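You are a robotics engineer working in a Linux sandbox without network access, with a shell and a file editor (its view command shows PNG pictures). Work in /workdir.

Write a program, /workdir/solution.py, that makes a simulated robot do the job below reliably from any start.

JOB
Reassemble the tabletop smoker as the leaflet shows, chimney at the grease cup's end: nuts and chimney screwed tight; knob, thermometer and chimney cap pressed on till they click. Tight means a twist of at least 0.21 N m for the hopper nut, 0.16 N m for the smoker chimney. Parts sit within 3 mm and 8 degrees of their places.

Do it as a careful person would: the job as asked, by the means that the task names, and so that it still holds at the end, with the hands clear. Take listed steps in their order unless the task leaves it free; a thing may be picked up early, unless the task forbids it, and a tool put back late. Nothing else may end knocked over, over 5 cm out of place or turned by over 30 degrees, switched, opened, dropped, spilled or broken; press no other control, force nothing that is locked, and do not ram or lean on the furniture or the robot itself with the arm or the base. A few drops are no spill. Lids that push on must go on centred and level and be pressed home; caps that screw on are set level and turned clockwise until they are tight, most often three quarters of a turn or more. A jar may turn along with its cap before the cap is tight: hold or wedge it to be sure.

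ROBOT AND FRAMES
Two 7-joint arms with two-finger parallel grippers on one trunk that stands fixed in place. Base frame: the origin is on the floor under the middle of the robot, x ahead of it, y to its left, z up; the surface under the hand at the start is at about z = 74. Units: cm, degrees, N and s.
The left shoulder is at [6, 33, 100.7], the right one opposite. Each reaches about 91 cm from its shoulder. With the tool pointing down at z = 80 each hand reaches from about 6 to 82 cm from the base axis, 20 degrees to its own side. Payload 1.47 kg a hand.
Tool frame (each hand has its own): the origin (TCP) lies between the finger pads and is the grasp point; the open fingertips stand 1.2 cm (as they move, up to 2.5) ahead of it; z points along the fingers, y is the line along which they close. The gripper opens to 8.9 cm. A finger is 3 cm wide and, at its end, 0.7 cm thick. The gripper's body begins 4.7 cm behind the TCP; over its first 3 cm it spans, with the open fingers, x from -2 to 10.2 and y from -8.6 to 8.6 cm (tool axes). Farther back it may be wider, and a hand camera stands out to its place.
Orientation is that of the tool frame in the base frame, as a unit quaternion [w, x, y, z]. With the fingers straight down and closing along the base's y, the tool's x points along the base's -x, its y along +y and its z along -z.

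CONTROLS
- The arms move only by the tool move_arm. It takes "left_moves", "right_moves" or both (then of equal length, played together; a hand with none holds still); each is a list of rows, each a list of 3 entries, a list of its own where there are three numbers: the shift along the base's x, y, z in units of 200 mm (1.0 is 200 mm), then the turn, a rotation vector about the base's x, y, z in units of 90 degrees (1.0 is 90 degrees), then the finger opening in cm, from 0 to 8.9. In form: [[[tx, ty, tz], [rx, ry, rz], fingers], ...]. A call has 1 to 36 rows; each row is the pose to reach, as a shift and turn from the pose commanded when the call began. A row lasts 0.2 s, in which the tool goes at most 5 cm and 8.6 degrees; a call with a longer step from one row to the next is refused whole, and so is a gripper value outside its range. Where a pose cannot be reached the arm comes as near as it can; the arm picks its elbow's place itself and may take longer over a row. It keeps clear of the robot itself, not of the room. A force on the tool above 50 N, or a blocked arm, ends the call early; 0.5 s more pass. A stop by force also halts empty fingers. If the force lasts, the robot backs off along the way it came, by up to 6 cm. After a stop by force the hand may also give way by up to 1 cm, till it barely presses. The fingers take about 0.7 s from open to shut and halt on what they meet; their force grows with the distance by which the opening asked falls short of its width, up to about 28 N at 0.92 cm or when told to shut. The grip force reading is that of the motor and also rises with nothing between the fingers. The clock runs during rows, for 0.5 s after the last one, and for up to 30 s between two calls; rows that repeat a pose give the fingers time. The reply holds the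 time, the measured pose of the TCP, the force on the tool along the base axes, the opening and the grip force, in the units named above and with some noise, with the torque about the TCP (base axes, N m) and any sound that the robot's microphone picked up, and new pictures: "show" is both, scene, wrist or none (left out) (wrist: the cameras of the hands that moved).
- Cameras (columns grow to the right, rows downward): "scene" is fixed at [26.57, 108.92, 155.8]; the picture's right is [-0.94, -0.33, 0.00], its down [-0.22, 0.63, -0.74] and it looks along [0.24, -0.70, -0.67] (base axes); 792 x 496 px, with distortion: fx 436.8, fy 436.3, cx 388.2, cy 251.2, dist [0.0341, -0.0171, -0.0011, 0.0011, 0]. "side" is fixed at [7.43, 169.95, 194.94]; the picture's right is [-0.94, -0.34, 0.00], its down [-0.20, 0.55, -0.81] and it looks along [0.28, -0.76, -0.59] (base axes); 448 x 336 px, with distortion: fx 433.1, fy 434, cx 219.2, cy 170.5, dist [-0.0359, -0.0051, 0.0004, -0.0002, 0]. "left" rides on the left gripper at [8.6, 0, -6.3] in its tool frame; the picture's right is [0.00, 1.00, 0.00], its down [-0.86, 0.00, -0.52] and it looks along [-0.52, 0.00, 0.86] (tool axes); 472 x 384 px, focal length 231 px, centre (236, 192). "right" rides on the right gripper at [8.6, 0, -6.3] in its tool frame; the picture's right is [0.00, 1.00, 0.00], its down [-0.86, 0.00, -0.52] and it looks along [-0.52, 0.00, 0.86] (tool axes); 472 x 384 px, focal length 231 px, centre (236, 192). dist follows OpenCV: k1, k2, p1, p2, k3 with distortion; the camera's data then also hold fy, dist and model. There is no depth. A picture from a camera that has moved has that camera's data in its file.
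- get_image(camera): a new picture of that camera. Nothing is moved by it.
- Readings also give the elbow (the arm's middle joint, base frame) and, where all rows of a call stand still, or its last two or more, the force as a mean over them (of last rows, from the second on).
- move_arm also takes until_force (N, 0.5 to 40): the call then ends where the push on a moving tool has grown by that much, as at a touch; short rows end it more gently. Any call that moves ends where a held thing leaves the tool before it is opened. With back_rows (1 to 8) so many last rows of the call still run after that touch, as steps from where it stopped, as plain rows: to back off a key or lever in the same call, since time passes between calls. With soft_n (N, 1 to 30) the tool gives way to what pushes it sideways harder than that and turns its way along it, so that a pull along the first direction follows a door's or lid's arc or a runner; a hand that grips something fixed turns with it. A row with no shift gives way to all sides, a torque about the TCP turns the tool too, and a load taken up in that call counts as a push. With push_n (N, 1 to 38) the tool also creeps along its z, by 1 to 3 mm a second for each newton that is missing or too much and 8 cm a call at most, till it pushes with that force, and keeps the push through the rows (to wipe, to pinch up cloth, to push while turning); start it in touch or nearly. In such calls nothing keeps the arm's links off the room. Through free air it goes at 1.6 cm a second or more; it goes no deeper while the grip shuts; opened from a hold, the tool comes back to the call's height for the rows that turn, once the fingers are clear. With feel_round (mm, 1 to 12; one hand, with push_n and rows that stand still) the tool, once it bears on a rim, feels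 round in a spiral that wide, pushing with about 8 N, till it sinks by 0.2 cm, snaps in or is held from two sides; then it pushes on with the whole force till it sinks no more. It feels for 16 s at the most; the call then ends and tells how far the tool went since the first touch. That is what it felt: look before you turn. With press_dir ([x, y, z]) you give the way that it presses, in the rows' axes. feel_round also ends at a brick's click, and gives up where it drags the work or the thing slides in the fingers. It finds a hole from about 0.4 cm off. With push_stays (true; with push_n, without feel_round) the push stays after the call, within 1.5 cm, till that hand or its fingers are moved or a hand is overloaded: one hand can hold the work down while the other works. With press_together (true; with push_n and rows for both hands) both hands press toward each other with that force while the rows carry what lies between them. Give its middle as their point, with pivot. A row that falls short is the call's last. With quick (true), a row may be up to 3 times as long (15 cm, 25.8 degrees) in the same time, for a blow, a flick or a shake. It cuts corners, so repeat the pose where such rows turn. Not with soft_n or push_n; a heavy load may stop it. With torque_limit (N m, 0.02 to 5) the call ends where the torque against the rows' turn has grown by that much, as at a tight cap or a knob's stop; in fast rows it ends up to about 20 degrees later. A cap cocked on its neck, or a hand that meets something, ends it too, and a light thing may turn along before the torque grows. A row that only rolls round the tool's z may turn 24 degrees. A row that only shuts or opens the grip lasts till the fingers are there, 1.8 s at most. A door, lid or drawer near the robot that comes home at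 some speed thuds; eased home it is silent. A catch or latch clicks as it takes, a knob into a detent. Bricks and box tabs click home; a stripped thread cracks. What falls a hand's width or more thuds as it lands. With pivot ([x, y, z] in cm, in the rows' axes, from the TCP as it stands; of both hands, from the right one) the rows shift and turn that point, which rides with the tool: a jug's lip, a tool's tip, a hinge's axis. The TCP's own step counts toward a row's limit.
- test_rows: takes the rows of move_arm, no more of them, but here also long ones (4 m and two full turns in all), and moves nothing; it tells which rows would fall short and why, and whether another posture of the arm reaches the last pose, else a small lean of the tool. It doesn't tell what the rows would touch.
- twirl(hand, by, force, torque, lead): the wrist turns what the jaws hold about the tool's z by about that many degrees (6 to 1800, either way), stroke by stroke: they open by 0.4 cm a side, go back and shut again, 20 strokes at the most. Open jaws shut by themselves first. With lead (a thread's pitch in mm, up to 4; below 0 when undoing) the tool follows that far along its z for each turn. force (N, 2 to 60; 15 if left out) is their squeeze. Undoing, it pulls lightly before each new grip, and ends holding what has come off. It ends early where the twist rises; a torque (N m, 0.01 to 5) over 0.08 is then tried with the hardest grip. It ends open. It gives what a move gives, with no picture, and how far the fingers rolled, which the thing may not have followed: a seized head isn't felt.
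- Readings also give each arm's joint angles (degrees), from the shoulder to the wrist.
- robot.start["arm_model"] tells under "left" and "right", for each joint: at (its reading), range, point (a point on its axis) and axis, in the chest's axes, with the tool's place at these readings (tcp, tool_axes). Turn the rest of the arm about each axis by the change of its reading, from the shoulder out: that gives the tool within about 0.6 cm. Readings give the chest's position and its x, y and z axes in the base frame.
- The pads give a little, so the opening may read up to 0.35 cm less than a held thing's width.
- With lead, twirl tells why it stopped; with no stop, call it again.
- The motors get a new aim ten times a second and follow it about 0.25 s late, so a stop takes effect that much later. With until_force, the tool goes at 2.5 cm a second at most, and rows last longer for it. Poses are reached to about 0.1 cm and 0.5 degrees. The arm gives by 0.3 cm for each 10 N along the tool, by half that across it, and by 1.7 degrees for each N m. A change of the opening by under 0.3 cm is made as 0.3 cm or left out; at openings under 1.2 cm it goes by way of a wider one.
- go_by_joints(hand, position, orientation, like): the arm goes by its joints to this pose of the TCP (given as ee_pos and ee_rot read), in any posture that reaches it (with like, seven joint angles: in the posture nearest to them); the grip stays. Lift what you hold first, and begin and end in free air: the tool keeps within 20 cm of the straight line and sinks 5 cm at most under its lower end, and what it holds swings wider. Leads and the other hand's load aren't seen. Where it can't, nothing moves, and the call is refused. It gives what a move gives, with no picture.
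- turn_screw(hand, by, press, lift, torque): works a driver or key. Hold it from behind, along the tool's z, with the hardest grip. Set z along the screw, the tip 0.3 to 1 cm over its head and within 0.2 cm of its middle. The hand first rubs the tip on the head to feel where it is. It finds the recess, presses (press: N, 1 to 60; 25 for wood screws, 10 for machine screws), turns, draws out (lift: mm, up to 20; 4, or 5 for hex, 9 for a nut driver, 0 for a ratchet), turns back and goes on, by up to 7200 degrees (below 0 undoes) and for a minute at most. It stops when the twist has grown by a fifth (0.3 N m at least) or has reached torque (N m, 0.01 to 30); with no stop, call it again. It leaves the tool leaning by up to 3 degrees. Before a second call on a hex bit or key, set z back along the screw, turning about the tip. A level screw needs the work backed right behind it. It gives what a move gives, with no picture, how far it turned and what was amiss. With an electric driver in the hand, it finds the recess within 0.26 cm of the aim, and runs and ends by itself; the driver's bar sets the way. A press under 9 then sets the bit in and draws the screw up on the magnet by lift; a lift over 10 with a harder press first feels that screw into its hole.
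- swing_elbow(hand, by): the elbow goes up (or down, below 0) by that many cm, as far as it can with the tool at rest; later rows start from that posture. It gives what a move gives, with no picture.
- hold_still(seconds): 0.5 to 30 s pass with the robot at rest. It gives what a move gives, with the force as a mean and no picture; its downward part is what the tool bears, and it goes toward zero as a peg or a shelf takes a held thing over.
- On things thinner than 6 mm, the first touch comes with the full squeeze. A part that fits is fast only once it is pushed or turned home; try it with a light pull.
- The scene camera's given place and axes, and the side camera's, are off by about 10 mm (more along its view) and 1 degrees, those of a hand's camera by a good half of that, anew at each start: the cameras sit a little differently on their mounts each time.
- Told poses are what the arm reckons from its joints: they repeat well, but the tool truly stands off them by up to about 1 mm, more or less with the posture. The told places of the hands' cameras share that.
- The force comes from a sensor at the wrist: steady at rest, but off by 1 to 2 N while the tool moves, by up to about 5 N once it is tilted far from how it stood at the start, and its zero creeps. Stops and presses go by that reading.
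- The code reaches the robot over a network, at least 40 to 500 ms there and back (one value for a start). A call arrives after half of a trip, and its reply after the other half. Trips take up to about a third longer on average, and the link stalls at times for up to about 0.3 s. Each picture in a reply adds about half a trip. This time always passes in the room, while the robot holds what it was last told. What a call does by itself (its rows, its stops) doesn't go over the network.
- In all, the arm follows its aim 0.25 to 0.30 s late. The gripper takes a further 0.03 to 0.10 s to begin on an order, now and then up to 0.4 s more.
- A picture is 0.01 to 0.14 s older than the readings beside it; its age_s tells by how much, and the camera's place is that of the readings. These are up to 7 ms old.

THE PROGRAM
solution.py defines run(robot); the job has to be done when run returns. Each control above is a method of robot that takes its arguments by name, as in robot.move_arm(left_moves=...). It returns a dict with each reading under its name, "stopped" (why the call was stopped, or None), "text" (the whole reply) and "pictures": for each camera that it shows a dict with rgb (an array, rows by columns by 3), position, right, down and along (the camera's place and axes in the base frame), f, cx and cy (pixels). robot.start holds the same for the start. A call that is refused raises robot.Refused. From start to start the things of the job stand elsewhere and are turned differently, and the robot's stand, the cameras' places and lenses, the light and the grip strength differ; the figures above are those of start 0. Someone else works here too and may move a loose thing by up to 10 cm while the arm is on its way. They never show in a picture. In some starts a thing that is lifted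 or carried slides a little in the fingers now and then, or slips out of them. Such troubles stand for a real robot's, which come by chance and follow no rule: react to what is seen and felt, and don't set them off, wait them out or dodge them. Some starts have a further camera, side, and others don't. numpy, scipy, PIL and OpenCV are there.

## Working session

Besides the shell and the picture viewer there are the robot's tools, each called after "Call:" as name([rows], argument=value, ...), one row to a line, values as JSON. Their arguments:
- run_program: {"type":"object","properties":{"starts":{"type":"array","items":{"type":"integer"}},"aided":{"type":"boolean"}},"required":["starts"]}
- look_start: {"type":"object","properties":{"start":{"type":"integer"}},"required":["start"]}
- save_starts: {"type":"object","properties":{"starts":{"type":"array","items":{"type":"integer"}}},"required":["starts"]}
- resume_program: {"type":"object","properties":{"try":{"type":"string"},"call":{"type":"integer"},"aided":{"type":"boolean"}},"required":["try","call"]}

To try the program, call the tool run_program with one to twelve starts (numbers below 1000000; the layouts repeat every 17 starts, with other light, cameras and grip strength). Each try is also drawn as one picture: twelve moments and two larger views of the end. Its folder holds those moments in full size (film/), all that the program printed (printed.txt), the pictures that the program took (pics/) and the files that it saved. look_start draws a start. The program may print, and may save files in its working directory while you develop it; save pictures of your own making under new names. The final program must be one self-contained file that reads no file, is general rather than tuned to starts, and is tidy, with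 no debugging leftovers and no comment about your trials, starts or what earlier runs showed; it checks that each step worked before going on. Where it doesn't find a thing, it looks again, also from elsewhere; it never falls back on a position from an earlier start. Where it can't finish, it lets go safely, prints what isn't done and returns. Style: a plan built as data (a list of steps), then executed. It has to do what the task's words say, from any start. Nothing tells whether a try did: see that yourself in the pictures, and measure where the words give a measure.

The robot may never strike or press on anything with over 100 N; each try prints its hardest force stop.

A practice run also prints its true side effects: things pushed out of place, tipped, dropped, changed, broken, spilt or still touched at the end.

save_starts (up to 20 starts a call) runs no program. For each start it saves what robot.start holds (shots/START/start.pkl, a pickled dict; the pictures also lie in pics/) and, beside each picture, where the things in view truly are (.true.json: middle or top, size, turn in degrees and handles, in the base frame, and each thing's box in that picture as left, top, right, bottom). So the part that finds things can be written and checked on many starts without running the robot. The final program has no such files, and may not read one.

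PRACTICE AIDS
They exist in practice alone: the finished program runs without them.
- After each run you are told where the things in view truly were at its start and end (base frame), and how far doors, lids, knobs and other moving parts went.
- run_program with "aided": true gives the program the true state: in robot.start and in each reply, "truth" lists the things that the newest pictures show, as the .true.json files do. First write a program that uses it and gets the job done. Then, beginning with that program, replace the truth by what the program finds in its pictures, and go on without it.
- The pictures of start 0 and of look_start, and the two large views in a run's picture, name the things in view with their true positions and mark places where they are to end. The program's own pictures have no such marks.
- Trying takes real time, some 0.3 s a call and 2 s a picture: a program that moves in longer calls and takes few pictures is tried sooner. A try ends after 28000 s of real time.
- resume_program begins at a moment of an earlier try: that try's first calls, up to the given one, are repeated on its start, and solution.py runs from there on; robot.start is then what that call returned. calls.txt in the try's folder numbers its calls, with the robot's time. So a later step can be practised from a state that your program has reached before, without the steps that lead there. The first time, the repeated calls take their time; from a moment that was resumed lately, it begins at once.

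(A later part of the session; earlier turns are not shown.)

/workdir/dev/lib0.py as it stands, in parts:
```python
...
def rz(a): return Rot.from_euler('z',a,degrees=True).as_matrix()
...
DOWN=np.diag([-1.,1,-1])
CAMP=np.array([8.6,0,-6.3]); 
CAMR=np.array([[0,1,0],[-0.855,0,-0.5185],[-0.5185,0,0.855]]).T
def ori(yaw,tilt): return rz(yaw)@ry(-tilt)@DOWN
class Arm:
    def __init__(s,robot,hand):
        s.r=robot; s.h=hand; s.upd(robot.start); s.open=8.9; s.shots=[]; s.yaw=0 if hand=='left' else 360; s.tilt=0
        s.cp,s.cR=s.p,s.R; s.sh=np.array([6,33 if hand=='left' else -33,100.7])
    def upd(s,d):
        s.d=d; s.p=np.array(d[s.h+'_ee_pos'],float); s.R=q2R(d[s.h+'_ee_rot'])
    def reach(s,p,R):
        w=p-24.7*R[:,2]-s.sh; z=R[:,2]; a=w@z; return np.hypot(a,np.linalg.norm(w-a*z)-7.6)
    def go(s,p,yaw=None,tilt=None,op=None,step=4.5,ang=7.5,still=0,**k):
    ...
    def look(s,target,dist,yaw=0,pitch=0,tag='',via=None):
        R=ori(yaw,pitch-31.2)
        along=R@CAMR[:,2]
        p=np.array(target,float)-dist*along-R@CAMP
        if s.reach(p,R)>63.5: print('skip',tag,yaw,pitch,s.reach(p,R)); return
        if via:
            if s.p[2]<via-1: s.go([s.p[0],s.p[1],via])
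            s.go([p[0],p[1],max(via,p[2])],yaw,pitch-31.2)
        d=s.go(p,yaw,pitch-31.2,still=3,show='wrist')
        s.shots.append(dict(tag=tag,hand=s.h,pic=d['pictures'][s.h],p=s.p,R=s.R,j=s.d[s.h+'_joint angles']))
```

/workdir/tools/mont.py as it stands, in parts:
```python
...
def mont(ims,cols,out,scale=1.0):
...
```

```bash
cd /workdir; ls -la --time-style=full-iso runs/*/shots.pkl runs/*/solution.py| tail -8; python3 -c "
import cv2,glob,pickle
from tools.mont import mont
S=pickle.load(open(sorted(glob.glob('runs/*start0/shots.pkl'))[-1],'rb'))
mont([s['pic']['rgb'][:,:,::-1] for s in S],6,'v/b.png',0.66)"
```

```text
-rw-r--r-- 1 agent agent     2786 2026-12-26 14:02:22.771617322 +0000 runs/003_start0/solution.py
-rw-r--r-- 1 agent agent  2177589 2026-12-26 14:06:09.121166915 +0000 runs/004_start0/shots.pkl
-rw-r--r-- 1 agent agent     3142 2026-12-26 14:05:44.362312867 +0000 runs/004_start0/solution.py
-rw-r--r-- 1 agent agent     3874 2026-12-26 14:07:46.545768724 +0000 runs/005_start0/solution.py
-rw-r--r-- 1 agent agent 13064612 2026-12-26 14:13:21.305182711 +0000 runs/006_start0/shots.pkl
-rw-r--r-- 1 agent agent     3144 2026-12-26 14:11:33.978061688 +0000 runs/006_start0/solution.py
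-rw-r--r-- 1 agent agent 13064612 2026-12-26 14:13:18.977182626 +0000 runs/006_start8/shots.pkl
-rw-r--r-- 1 agent agent     3144 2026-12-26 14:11:33.805988508 +0000 runs/006_start8/solution.py
```

View /workdir/v/b.png

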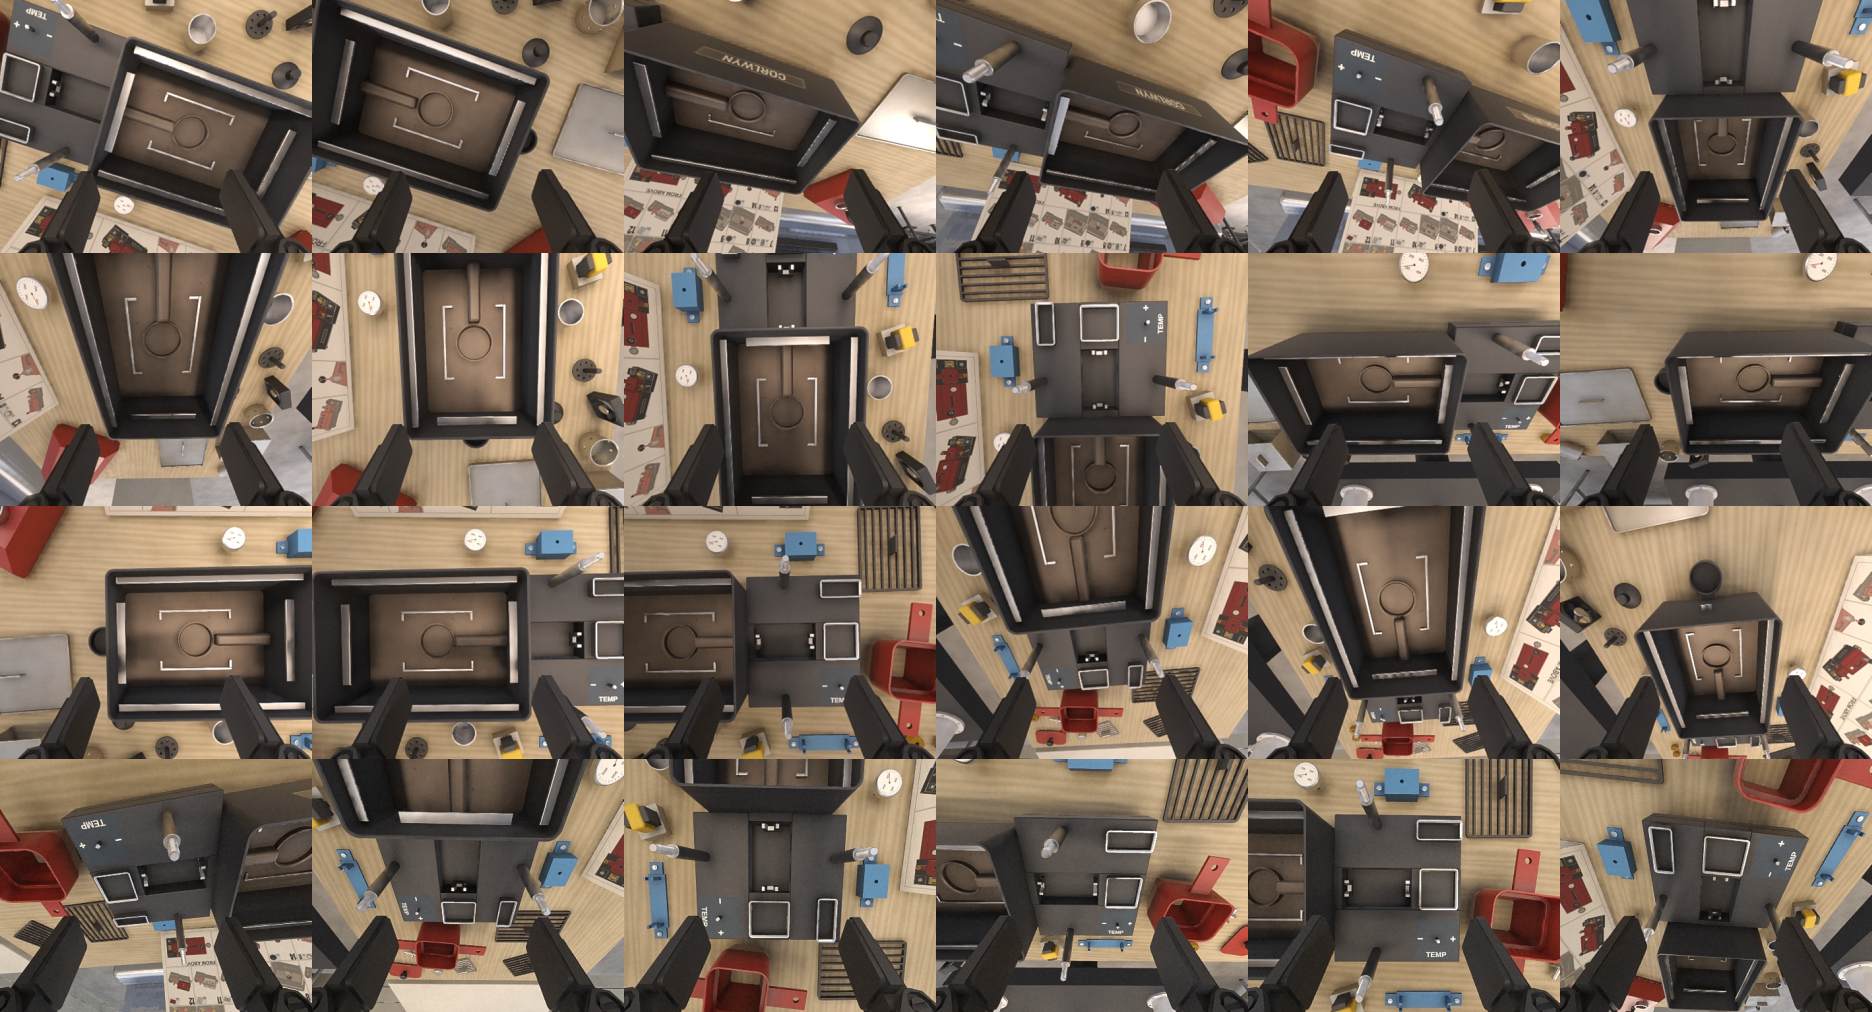

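```bash
cd /workdir; cat > dev/e1.py <<'E'
HP=np.array([[x,y,1.4] for x in(-1.5,1.5) for y in(-5.3,5.3)]+[[x,y,-2] for x in(-1.5,1.5) for y in(-7,7)]+[[x,y,z] for x in(-2,2) for y in(-8.6,-4,0,4,8.6) for z in(-4.7,-8)]+[[x,y,z] for x in (6,10.5) for y in (-3,3) for z in (-4.7,-8)]+[[x,y,z] for x in(-5,0,5) for y in(-5,0,5) for z in(-12,-18,-25)])
OBS=[(49,73,2,36,87),(49,73,-14,4,89),(43,67,-28,-15,83.5),(72,105,44,76,85),(85,110,-8,38,102),(29,44,45,59,80.5),(0,120,-80,90,79)]
def clear(p,R):
    P=p+HP@R.T
    for x0,x1,y0,y1,z in OBS:
        if np.any((P[:,0]>x0-1)&(P[:,0]<x1+1)&(P[:,1]>y0-1)&(P[:,1]<y1+1)&(P[:,2]<z+1)): return False
    return True
def orbit(A,tag,t,d0,views):
    first=True
    for yaw,pitch in views:
        R=ori(yaw,pitch-31.2)
        for dist in np.arange(d0,40):
            p=np.array(t,float)-dist*R@CAMR[:,2]-R@CAMP
            if clear(p,R): break
        if A.reach(p,R)>63.5: print('skip',tag,yaw,pitch); continue
        for lift in range(0,20,2):
            a=A.cp+[0,0,lift]; b=p+[0,0,lift]
            if all(clear(a+(b-a)*s,ori(A.yaw+(yaw-A.yaw)*s,A.tilt+(pitch-31.2-A.tilt)*s)) for s in np.linspace(0,1,25)): break
        if lift: A.go(a); A.go(b,yaw,pitch-31.2)
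        A.look(t,dist,yaw,pitch,tag)
def run(robot):
    L=Arm(robot,'left'); R=Arm(robot,'right')
    try:
        R.go([35,-50,112],270)
        V=[(30,50),(110,50),(180,0),(200,50),(290,50)]
        for k,(tag,t,d) in enumerate([('motor',[38.9,5.6,76.3],15),('cup',[43.5,14.3,76.4],15),('plate',[37.4,24.5,76],15),('fan',[34.5,31.6,76.8],15),('cap',[43,32,75],15),('pot',[35.1,40.3,75.8],15),('baffle',[36.5,51.9,77],19),('chimney',[37,69,76],16),('pan',[53,56.6,75],22)]):
            VV=[(y+(25 if t[1]>45 and y<100 else 0),p) for y,p in V]
            orbit(L,tag,t,d,VV[::-1] if k%2 else VV)
        orbit(L,'hood',[87.6,59.6,80],28,[(230,-10),(200,-25),(200,-45),(150,0),(60,40),(35,55)])
        orbit(L,'holder',[61,33,77],16,[(180,0),(240,50),(290,50)])
        orbit(L,'thermo',[79,9,76],16,[(180,-20),(130,0),(60,40),(5,45)])
        L.go(L.cp+[-10,0,12]); L.go([45,45,112],180,0)
        V=[(330,50),(250,50),(180,0),(160,50),(70,50)]
        for k,(tag,t,d) in enumerate([('nuts',[38.5,-29,75],14),('auger',[47.4,-35,75.2],15),('cover',[40.2,-46.1,75.5],16),('knob',[51.9,-45.6,75],14),('guard',[60.6,-43.6,75],15),('hopper',[55.1,-21.6,79],20),('cradle',[39,-7,75],17),('deck',[61,-5,79],15)]):
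            VV=[(y-(25 if t[1]<-30 and y>300 else 0),p) for y,p in V]
            orbit(R,tag,t,d,VV[::-1] if k%2 else VV)
        orbit(R,'grate',[78.4,-22.4,75],20,[(90,40),(180,-10),(180,-35),(270,10),(340,45)])
    finally:
        pickle.dump(L.shots+R.shots,open('shots.pkl','wb'))
E
cat dev/lib0.py dev/e1.py > solution.py
```

```text
(no output)
```

Call:
run_program(starts=[0])

```text
start 0: the program crashed; ended at 84 s after 42 calls; force stops 0; side effects: none; picture: runs/007_start0/film.png
truly, at the start (base frame, cm): pellet auger middle [47.4, -35.0, 75.2], turned 153.0 degrees; auger motor middle [38.9, 5.6, 76.3], turned -162.0 degrees; draft fan middle [34.5, 31.6, 76.8], turned -61.0 degrees; small pellet hopper middle [55.1, -21.6, 78.5], turned -97.0 degrees; hopper guard middle [60.6, -43.6, 75.2], turned 112.0 degrees; hopper cover middle [40.2, -46.1, 75.5], turned 168.0 degrees; fire pot middle [35.1, 40.3, 75.8], turned -143.0 degrees; burn plate middle [37.4, 24.5, 76.0], turned -95.0 degrees; heat baffle middle [36.5, 51.9, 77.1], turned -176.0 degrees; small drip pan middle [53.0, 56.6, 74.9], turned -86.0 degrees; half grate middle [78.4, -22.4, 75.2], turned -89.0 degrees; half grate middle [84.3, -40.6, 75.2], turned -60.0 degrees; grease cup middle [43.5, 14.3, 76.4], turned 67.0 degrees; smoker hood middle [87.6, 59.6, 79.5], turned 59.0 degrees; control knob middle [51.9, -45.6, 74.9], turned 175.0 degrees; hopper nut middle [38.8, -26.6, 74.7], turned -100.0 degrees
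truly, at the end (base frame, cm): pellet auger middle [47.4, -35.0, 75.2], turned 153.0 degrees; auger motor middle [38.9, 5.6, 76.3], turned -162.0 degrees; draft fan middle [34.5, 31.6, 76.8], turned -61.0 degrees; small pellet hopper middle [55.1, -21.6, 78.5], turned -97.0 degrees; hopper guard middle [60.6, -43.6, 75.2], turned 112.0 degrees; hopper cover middle [40.2, -46.1, 75.5], turned 168.0 degrees; fire pot middle [35.1, 40.3, 75.8], turned -143.0 degrees; burn plate middle [37.4, 24.5, 76.0], turned -95.0 degrees; heat baffle middle [36.5, 51.9, 77.1], turned -176.0 degrees; small drip pan middle [53.0, 56.6, 74.9], turned -86.0 degrees; half grate middle [78.4, -22.4, 75.2], turned -89.0 degrees; half grate middle [84.3, -40.6, 75.2], turned -60.0 degrees; grease cup middle [43.5, 14.3, 76.4], turned 67.0 degrees; smoker hood middle [87.6, 59.6, 79.5], turned 59.0 degrees; control knob middle [51.9, -45.6, 74.9], turned 175.0 degrees; hopper nut middle [38.8, -26.6, 74.7], turned -100.0 degrees
None ["left hand out of reach, approached as far as the arm can: row 7 (row 7: the arm would meet the robot's body; short by 1.1 cm and 5.0 degrees)"] [30.41692994 31.6        82.95510803] 180 -31.2
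Traceback (most recent call last):
  File "solution.py", line 70, in run
    orbit(L,tag,t,d,VV[::-1] if k%2 else VV)
    ~~~~~^^^^^^^^^^^^^^^^^^^^^^^^^^^^^^^^^^^
  File "solution.py", line 62, in orbit
    A.look(t,dist,yaw,pitch,tag)
    ~~~~~~^^^^^^^^^^^^^^^^^^^^^^
  File "solution.py", line 41, in look
    d=s.go(p,yaw,pitch-31.2,still=3,show='wrist')
  File "solution.py", line 28, in go
    d=s.r.move_arm(**{s.h+'_moves':rows},**(k if i+20>=len(P) else {})); s.upd(d)
Refused: row 1 steps farther than a row can; nothing moved
```

```bash
cd /workdir; python3 -c "
import cv2,glob,pickle
from tools.mont import mont
S=pickle.load(open(sorted(glob.glob('runs/*start0/shots.pkl'))[-1],'rb'))
print([(i,s['tag']) for i,s in enumerate(S)])
mont([s['pic']['rgb'][112:272,156:316,::-1] for s in S[:30]],5,'v/b.png',2)"
```

```text
[(0, 'motor'), (1, 'motor'), (2, 'motor'), (3, 'motor'), (4, 'motor'), (5, 'cup'), (6, 'cup'), (7, 'cup'), (8, 'cup'), (9, 'cup'), (10, 'plate'), (11, 'plate'), (12, 'plate'), (13, 'plate'), (14, 'plate'), (15, 'fan'), (16, 'fan'), (17, 'fan')]
```

View /workdir/v/b.png

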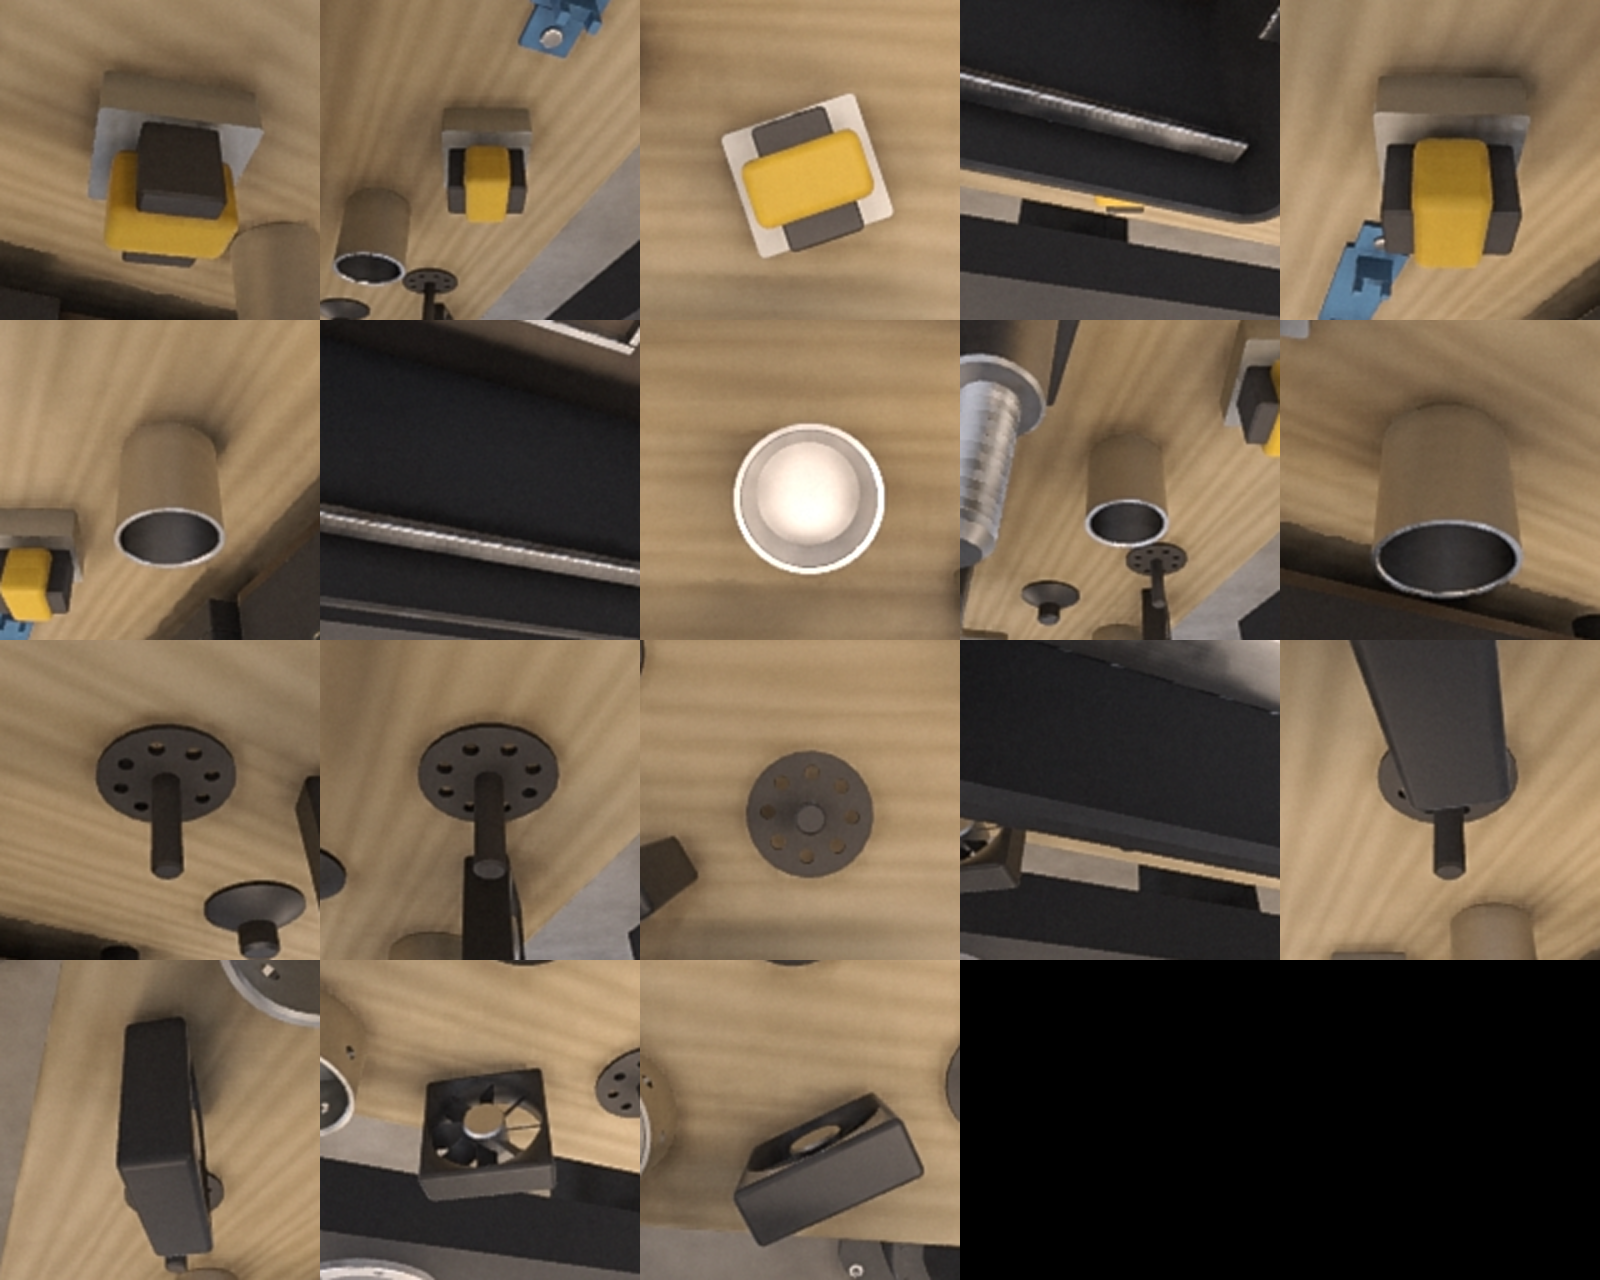

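```bash
cd /workdir; python3 - <<'E'
s=open('dev/lib0.py').read()
s=s.replace("s.cp,s.cR=s.p,s.R\n        return d","""s.cp,s.cR=s.p,s.R
                y=np.degrees(np.arctan2(-s.R[0,1],s.R[1,1])); j=d[s.h+'_joint angles'][6]
                near=180+(j if s.h=='left' else -j)+np.degrees(np.arctan2(*(s.p-s.sh)[1::-1]))
                s.yaw=near+(y-near+180)%360-180; M=rz(-s.yaw)@s.R@DOWN; s.tilt=-np.degrees(np.arctan2(M[0,2],M[0,0])); break
        return d""")
s=s.replace("        s.shots.append(dict(","        if s.h in d['pictures']: s.shots.append(dict(")
open('dev/lib0.py','w').write(s)
s=open('dev/e1.py').read()
s=s[:s.index('def run')]+'''
def run(robot):
    L=Arm(robot,'left'); R=Arm(robot,'right')
    first=abs(robot.start['pictures']['scene']['position'][0]-26.57)<0.02
    print(first,robot.start['left_ee_pos'],robot.start['pictures']['scene']['position'])
    try:
      if first:
        R.go([35,-50,112],270)
        V=[(30,50),(110,50),(110,0),(200,42),(290,50)]
        for k,(tag,t,d) in enumerate([('cap',[44,33,75],15),('pot',[35.1,40.3,75.8],15),('baffle',[36.5,51.9,77],19),('chimney',[37,69,76],16),('pan',[53,56.6,75],22)]):
            VV=[(y+(25 if t[1]>45 and y<100 else 0),p) for y,p in V]
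            orbit(L,tag,t,d,VV[::-1] if k%2 else VV)
        orbit(L,'hood',[87.6,59.6,80],28,[(230,-10),(200,-25),(200,-45),(150,0),(60,40),(35,55)])
        orbit(L,'holder',[61,33,77],16,[(180,0),(240,50),(290,50)])
        orbit(L,'thermo',[79,9,76],16,[(180,-20),(130,0),(60,40),(5,45)])
      else:
        L.go([45,45,112],90,0)
        V=[(330,50),(250,50),(250,0),(160,42),(70,50)]
        for k,(tag,t,d) in enumerate([('nuts',[38.5,-29,75],14),('auger',[47.4,-35,75.2],15),('cover',[40.2,-46.1,75.5],16),('knob',[51.9,-45.6,75],14),('guard',[60.6,-43.6,75],15),('hopper',[55.1,-21.6,79],20),('cradle',[39,-7,75],17),('deck',[61,-5,79],15)]):
            VV=[(y-(25 if t[1]<-30 and y>300 else 0),p) for y,p in V]
            orbit(R,tag,t,d,VV[::-1] if k%2 else VV)
        orbit(R,'grate',[78.4,-22.4,75],20,[(90,40),(180,-10),(180,-35),(270,10),(340,45)])
    finally:
        pickle.dump(L.shots+R.shots,open('shots.pkl','wb'))
'''
open('dev/e1.py','w').write(s)
E
cat dev/lib0.py dev/e1.py > solution.py
```

```text
(no output)
```

Call:
run_program(starts=[0,17])

```text
start 0: the program ran to its end; ended at 140 s after 53 calls; force stops 0; side effects: none; picture: runs/008_start0/film.png
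truly, at the start (base frame, cm): pellet auger middle [47.4, -35.0, 75.2], turned 153.0 degrees; auger motor middle [38.9, 5.6, 76.3], turned -162.0 degrees; draft fan middle [34.5, 31.6, 76.8], turned -61.0 degrees; small pellet hopper middle [55.1, -21.6, 78.5], turned -97.0 degrees; hopper guard middle [60.6, -43.6, 75.2], turned 112.0 degrees; hopper cover middle [40.2, -46.1, 75.5], turned 168.0 degrees; fire pot middle [35.1, 40.3, 75.8], turned -143.0 degrees; burn plate middle [37.4, 24.5, 76.0], turned -95.0 degrees; heat baffle middle [36.5, 51.9, 77.1], turned -176.0 degrees; small drip pan middle [53.0, 56.6, 74.9], turned -86.0 degrees; half grate middle [78.4, -22.4, 75.2], turned -89.0 degrees; half grate middle [84.3, -40.6, 75.2], turned -60.0 degrees; grease cup middle [43.5, 14.3, 76.4], turned 67.0 degrees; smoker hood middle [87.6, 59.6, 79.5], turned 59.0 degrees; control knob middle [51.9, -45.6, 74.9], turned 175.0 degrees; hopper nut middle [38.8, -26.6, 74.7], turned -100.0 degrees
truly, at the end (base frame, cm): pellet auger middle [47.4, -35.0, 75.2], turned 153.0 degrees; auger motor middle [38.9, 5.6, 76.3], turned -162.0 degrees; draft fan middle [34.5, 31.6, 76.8], turned -61.0 degrees; small pellet hopper middle [55.1, -21.6, 78.5], turned -97.0 degrees; hopper guard middle [60.6, -43.6, 75.2], turned 112.0 degrees; hopper cover middle [40.2, -46.1, 75.5], turned 168.0 degrees; fire pot middle [35.1, 40.3, 75.8], turned -143.0 degrees; burn plate middle [37.4, 24.5, 76.0], turned -95.0 degrees; heat baffle middle [36.5, 51.9, 77.1], turned -176.0 degrees; small drip pan middle [53.0, 56.6, 74.9], turned -86.0 degrees; half grate middle [78.4, -22.4, 75.2], turned -89.0 degrees; half grate middle [84.3, -40.6, 75.2], turned -60.0 degrees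; grease cup middle [43.5, 14.3, 76.4], turned 67.0 degrees; smoker hood middle [87.6, 59.6, 79.5], turned 59.0 degrees; control knob middle [51.9, -45.6, 74.9], turned 175.0 degrees; hopper nut middle [38.8, -26.6, 74.7], turned -100.0 degrees
True [38.39, 7.8, 111.02] [ 26.57 108.92 155.8 ]
skip hood 150 0
skip hood 60 40
None ['left hand out of reach, approached as far as the arm can: row 14 (row 14: the arm is stretched; short by 0.2 cm and 4.0 degrees)'] [77.33334598 52.41121146 93.75170748] 35 23.8
skip thermo 60 40
None ['left hand out of reach, approached as far as the arm can: row 9 (row 9: the arm is stretched; short by 0.3 cm and 7.0 degrees)'] [69.08297855  8.13237305 93.7191677 ] 5 13.8
None ['left hand out of reach, approached as far as the arm can: row 1 (row 1: the arm is stretched; short by 0.1 cm and 3.0 degrees)'] [69.08297855  8.13237305 91.7191677 ] 5 13.8

start 17: the program ran to its end; ended at 174 s after 73 calls; force stops 0; side effects: none; picture: runs/008_start17/film.png
truly, at the start (base frame, cm): pellet auger middle [47.4, -35.0, 75.2], turned 153.0 degrees; auger motor middle [38.9, 5.6, 76.3], turned -162.0 degrees; draft fan middle [34.5, 31.6, 76.8], turned -61.0 degrees; small pellet hopper middle [55.1, -21.6, 78.5], turned -97.0 degrees; hopper guard middle [60.6, -43.6, 75.2], turned 112.0 degrees; hopper cover middle [40.2, -46.1, 75.5], turned 168.0 degrees; fire pot middle [35.1, 40.3, 75.8], turned -143.0 degrees; burn plate middle [37.4, 24.5, 76.0], turned -95.0 degrees; heat baffle middle [36.5, 51.9, 77.1], turned -176.0 degrees; small drip pan middle [53.0, 56.6, 74.9], turned -86.0 degrees; half grate middle [78.4, -22.4, 75.2], turned -89.0 degrees; half grate middle [84.3, -40.6, 75.2], turned -60.0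 degrees; grease cup middle [43.5, 14.3, 76.4], turned 67.0 degrees; smoker hood middle [87.6, 59.6, 79.5], turned 59.0 degrees; control knob middle [51.9, -45.6, 74.9], turned 175.0 degrees; hopper nut middle [38.8, -26.6, 74.7], turned -100.0 degrees
truly, at the end (base frame, cm): pellet auger middle [47.4, -35.0, 75.2], turned 153.0 degrees; auger motor middle [38.9, 5.6, 76.3], turned -162.0 degrees; draft fan middle [34.5, 31.6, 76.8], turned -61.0 degrees; small pellet hopper middle [55.1, -21.6, 78.5], turned -97.0 degrees; hopper guard middle [60.6, -43.6, 75.2], turned 112.0 degrees; hopper cover middle [40.2, -46.1, 75.5], turned 168.0 degrees; fire pot middle [35.1, 40.3, 75.8], turned -143.0 degrees; burn plate middle [37.4, 24.5, 76.0], turned -95.0 degrees; heat baffle middle [36.5, 51.9, 77.1], turned -176.0 degrees; small drip pan middle [53.0, 56.6, 74.9], turned -86.0 degrees; half grate middle [78.4, -22.4, 75.2], turned -89.0 degrees; half grate middle [84.3, -40.6, 75.2], turned -60.0 degrees; grease cup middle [43.5, 14.3, 76.4], turned 67.0 degrees; smoker hood middle [87.6, 59.6, 79.5], turned 59.0 degrees; control knob middle [51.9, -45.6, 74.9], turned 175.0 degrees; hopper nut middle [38.8, -26.6, 74.7], turned -100.0 degrees
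False [37.72, 10.51, 112.36] [ -4.13 130.56 170.76]
skip deck 160 42
skip deck 250 50
skip grate 90 40
skip grate 270 10
```

```bash
cd /workdir; python3 -c "
import cv2,glob,pickle
from tools.mont import mont
for n,o in (('0','a'),('17','b')):
  S=pickle.load(open(sorted(glob.glob('runs/*start%s/shots.pkl'%n))[-1],'rb'))
  print([(i,s['tag']) for i,s in enumerate(S)])
  mont([s['pic']['rgb'][72:312,116:356,::-1] for s in S],8,'v/%s.png'%o,1)"
```

```text
[(0, 'cap'), (1, 'cap'), (2, 'cap'), (3, 'cap'), (4, 'cap'), (5, 'pot'), (6, 'pot'), (7, 'pot'), (8, 'pot'), (9, 'pot'), (10, 'baffle'), (11, 'baffle'), (12, 'baffle'), (13, 'baffle'), (14, 'baffle'), (15, 'chimney'), (16, 'chimney'), (17, 'chimney'), (18, 'chimney'), (19, 'chimney'), (20, 'pan'), (21, 'pan'), (22, 'pan'), (23, 'pan'), (24, 'pan'), (25, 'hood'), (26, 'hood'), (27, 'hood'), (28, 'holder'), (29, 'holder'), (30, 'holder'), (31, 'thermo'), (32, 'thermo'), (33, 'thermo')]
[(0, 'nuts'), (1, 'nuts'), (2, 'nuts'), (3, 'nuts'), (4, 'nuts'), (5, 'auger'), (6, 'auger'), (7, 'auger'), (8, 'auger'), (9, 'auger'), (10, 'cover'), (11, 'cover'), (12, 'cover'), (13, 'cover'), (14, 'cover'), (15, 'knob'), (16, 'knob'), (17, 'knob'), (18, 'knob'), (19, 'knob'), (20, 'guard'), (21, 'guard'), (22, 'guard'), (23, 'guard'), (24, 'guard'), (25, 'hopper'), (26, 'hopper'), (27, 'hopper'), (28, 'hopper'), (29, 'hopper'), (30, 'cradle'), (31, 'cradle'), (32, 'cradle'), (33, 'cradle'), (34, 'cradle'), (35, 'deck'), (36, 'deck'), (37, 'deck'), (38, 'grate'), (39, 'grate'), (40, 'grate')]
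```

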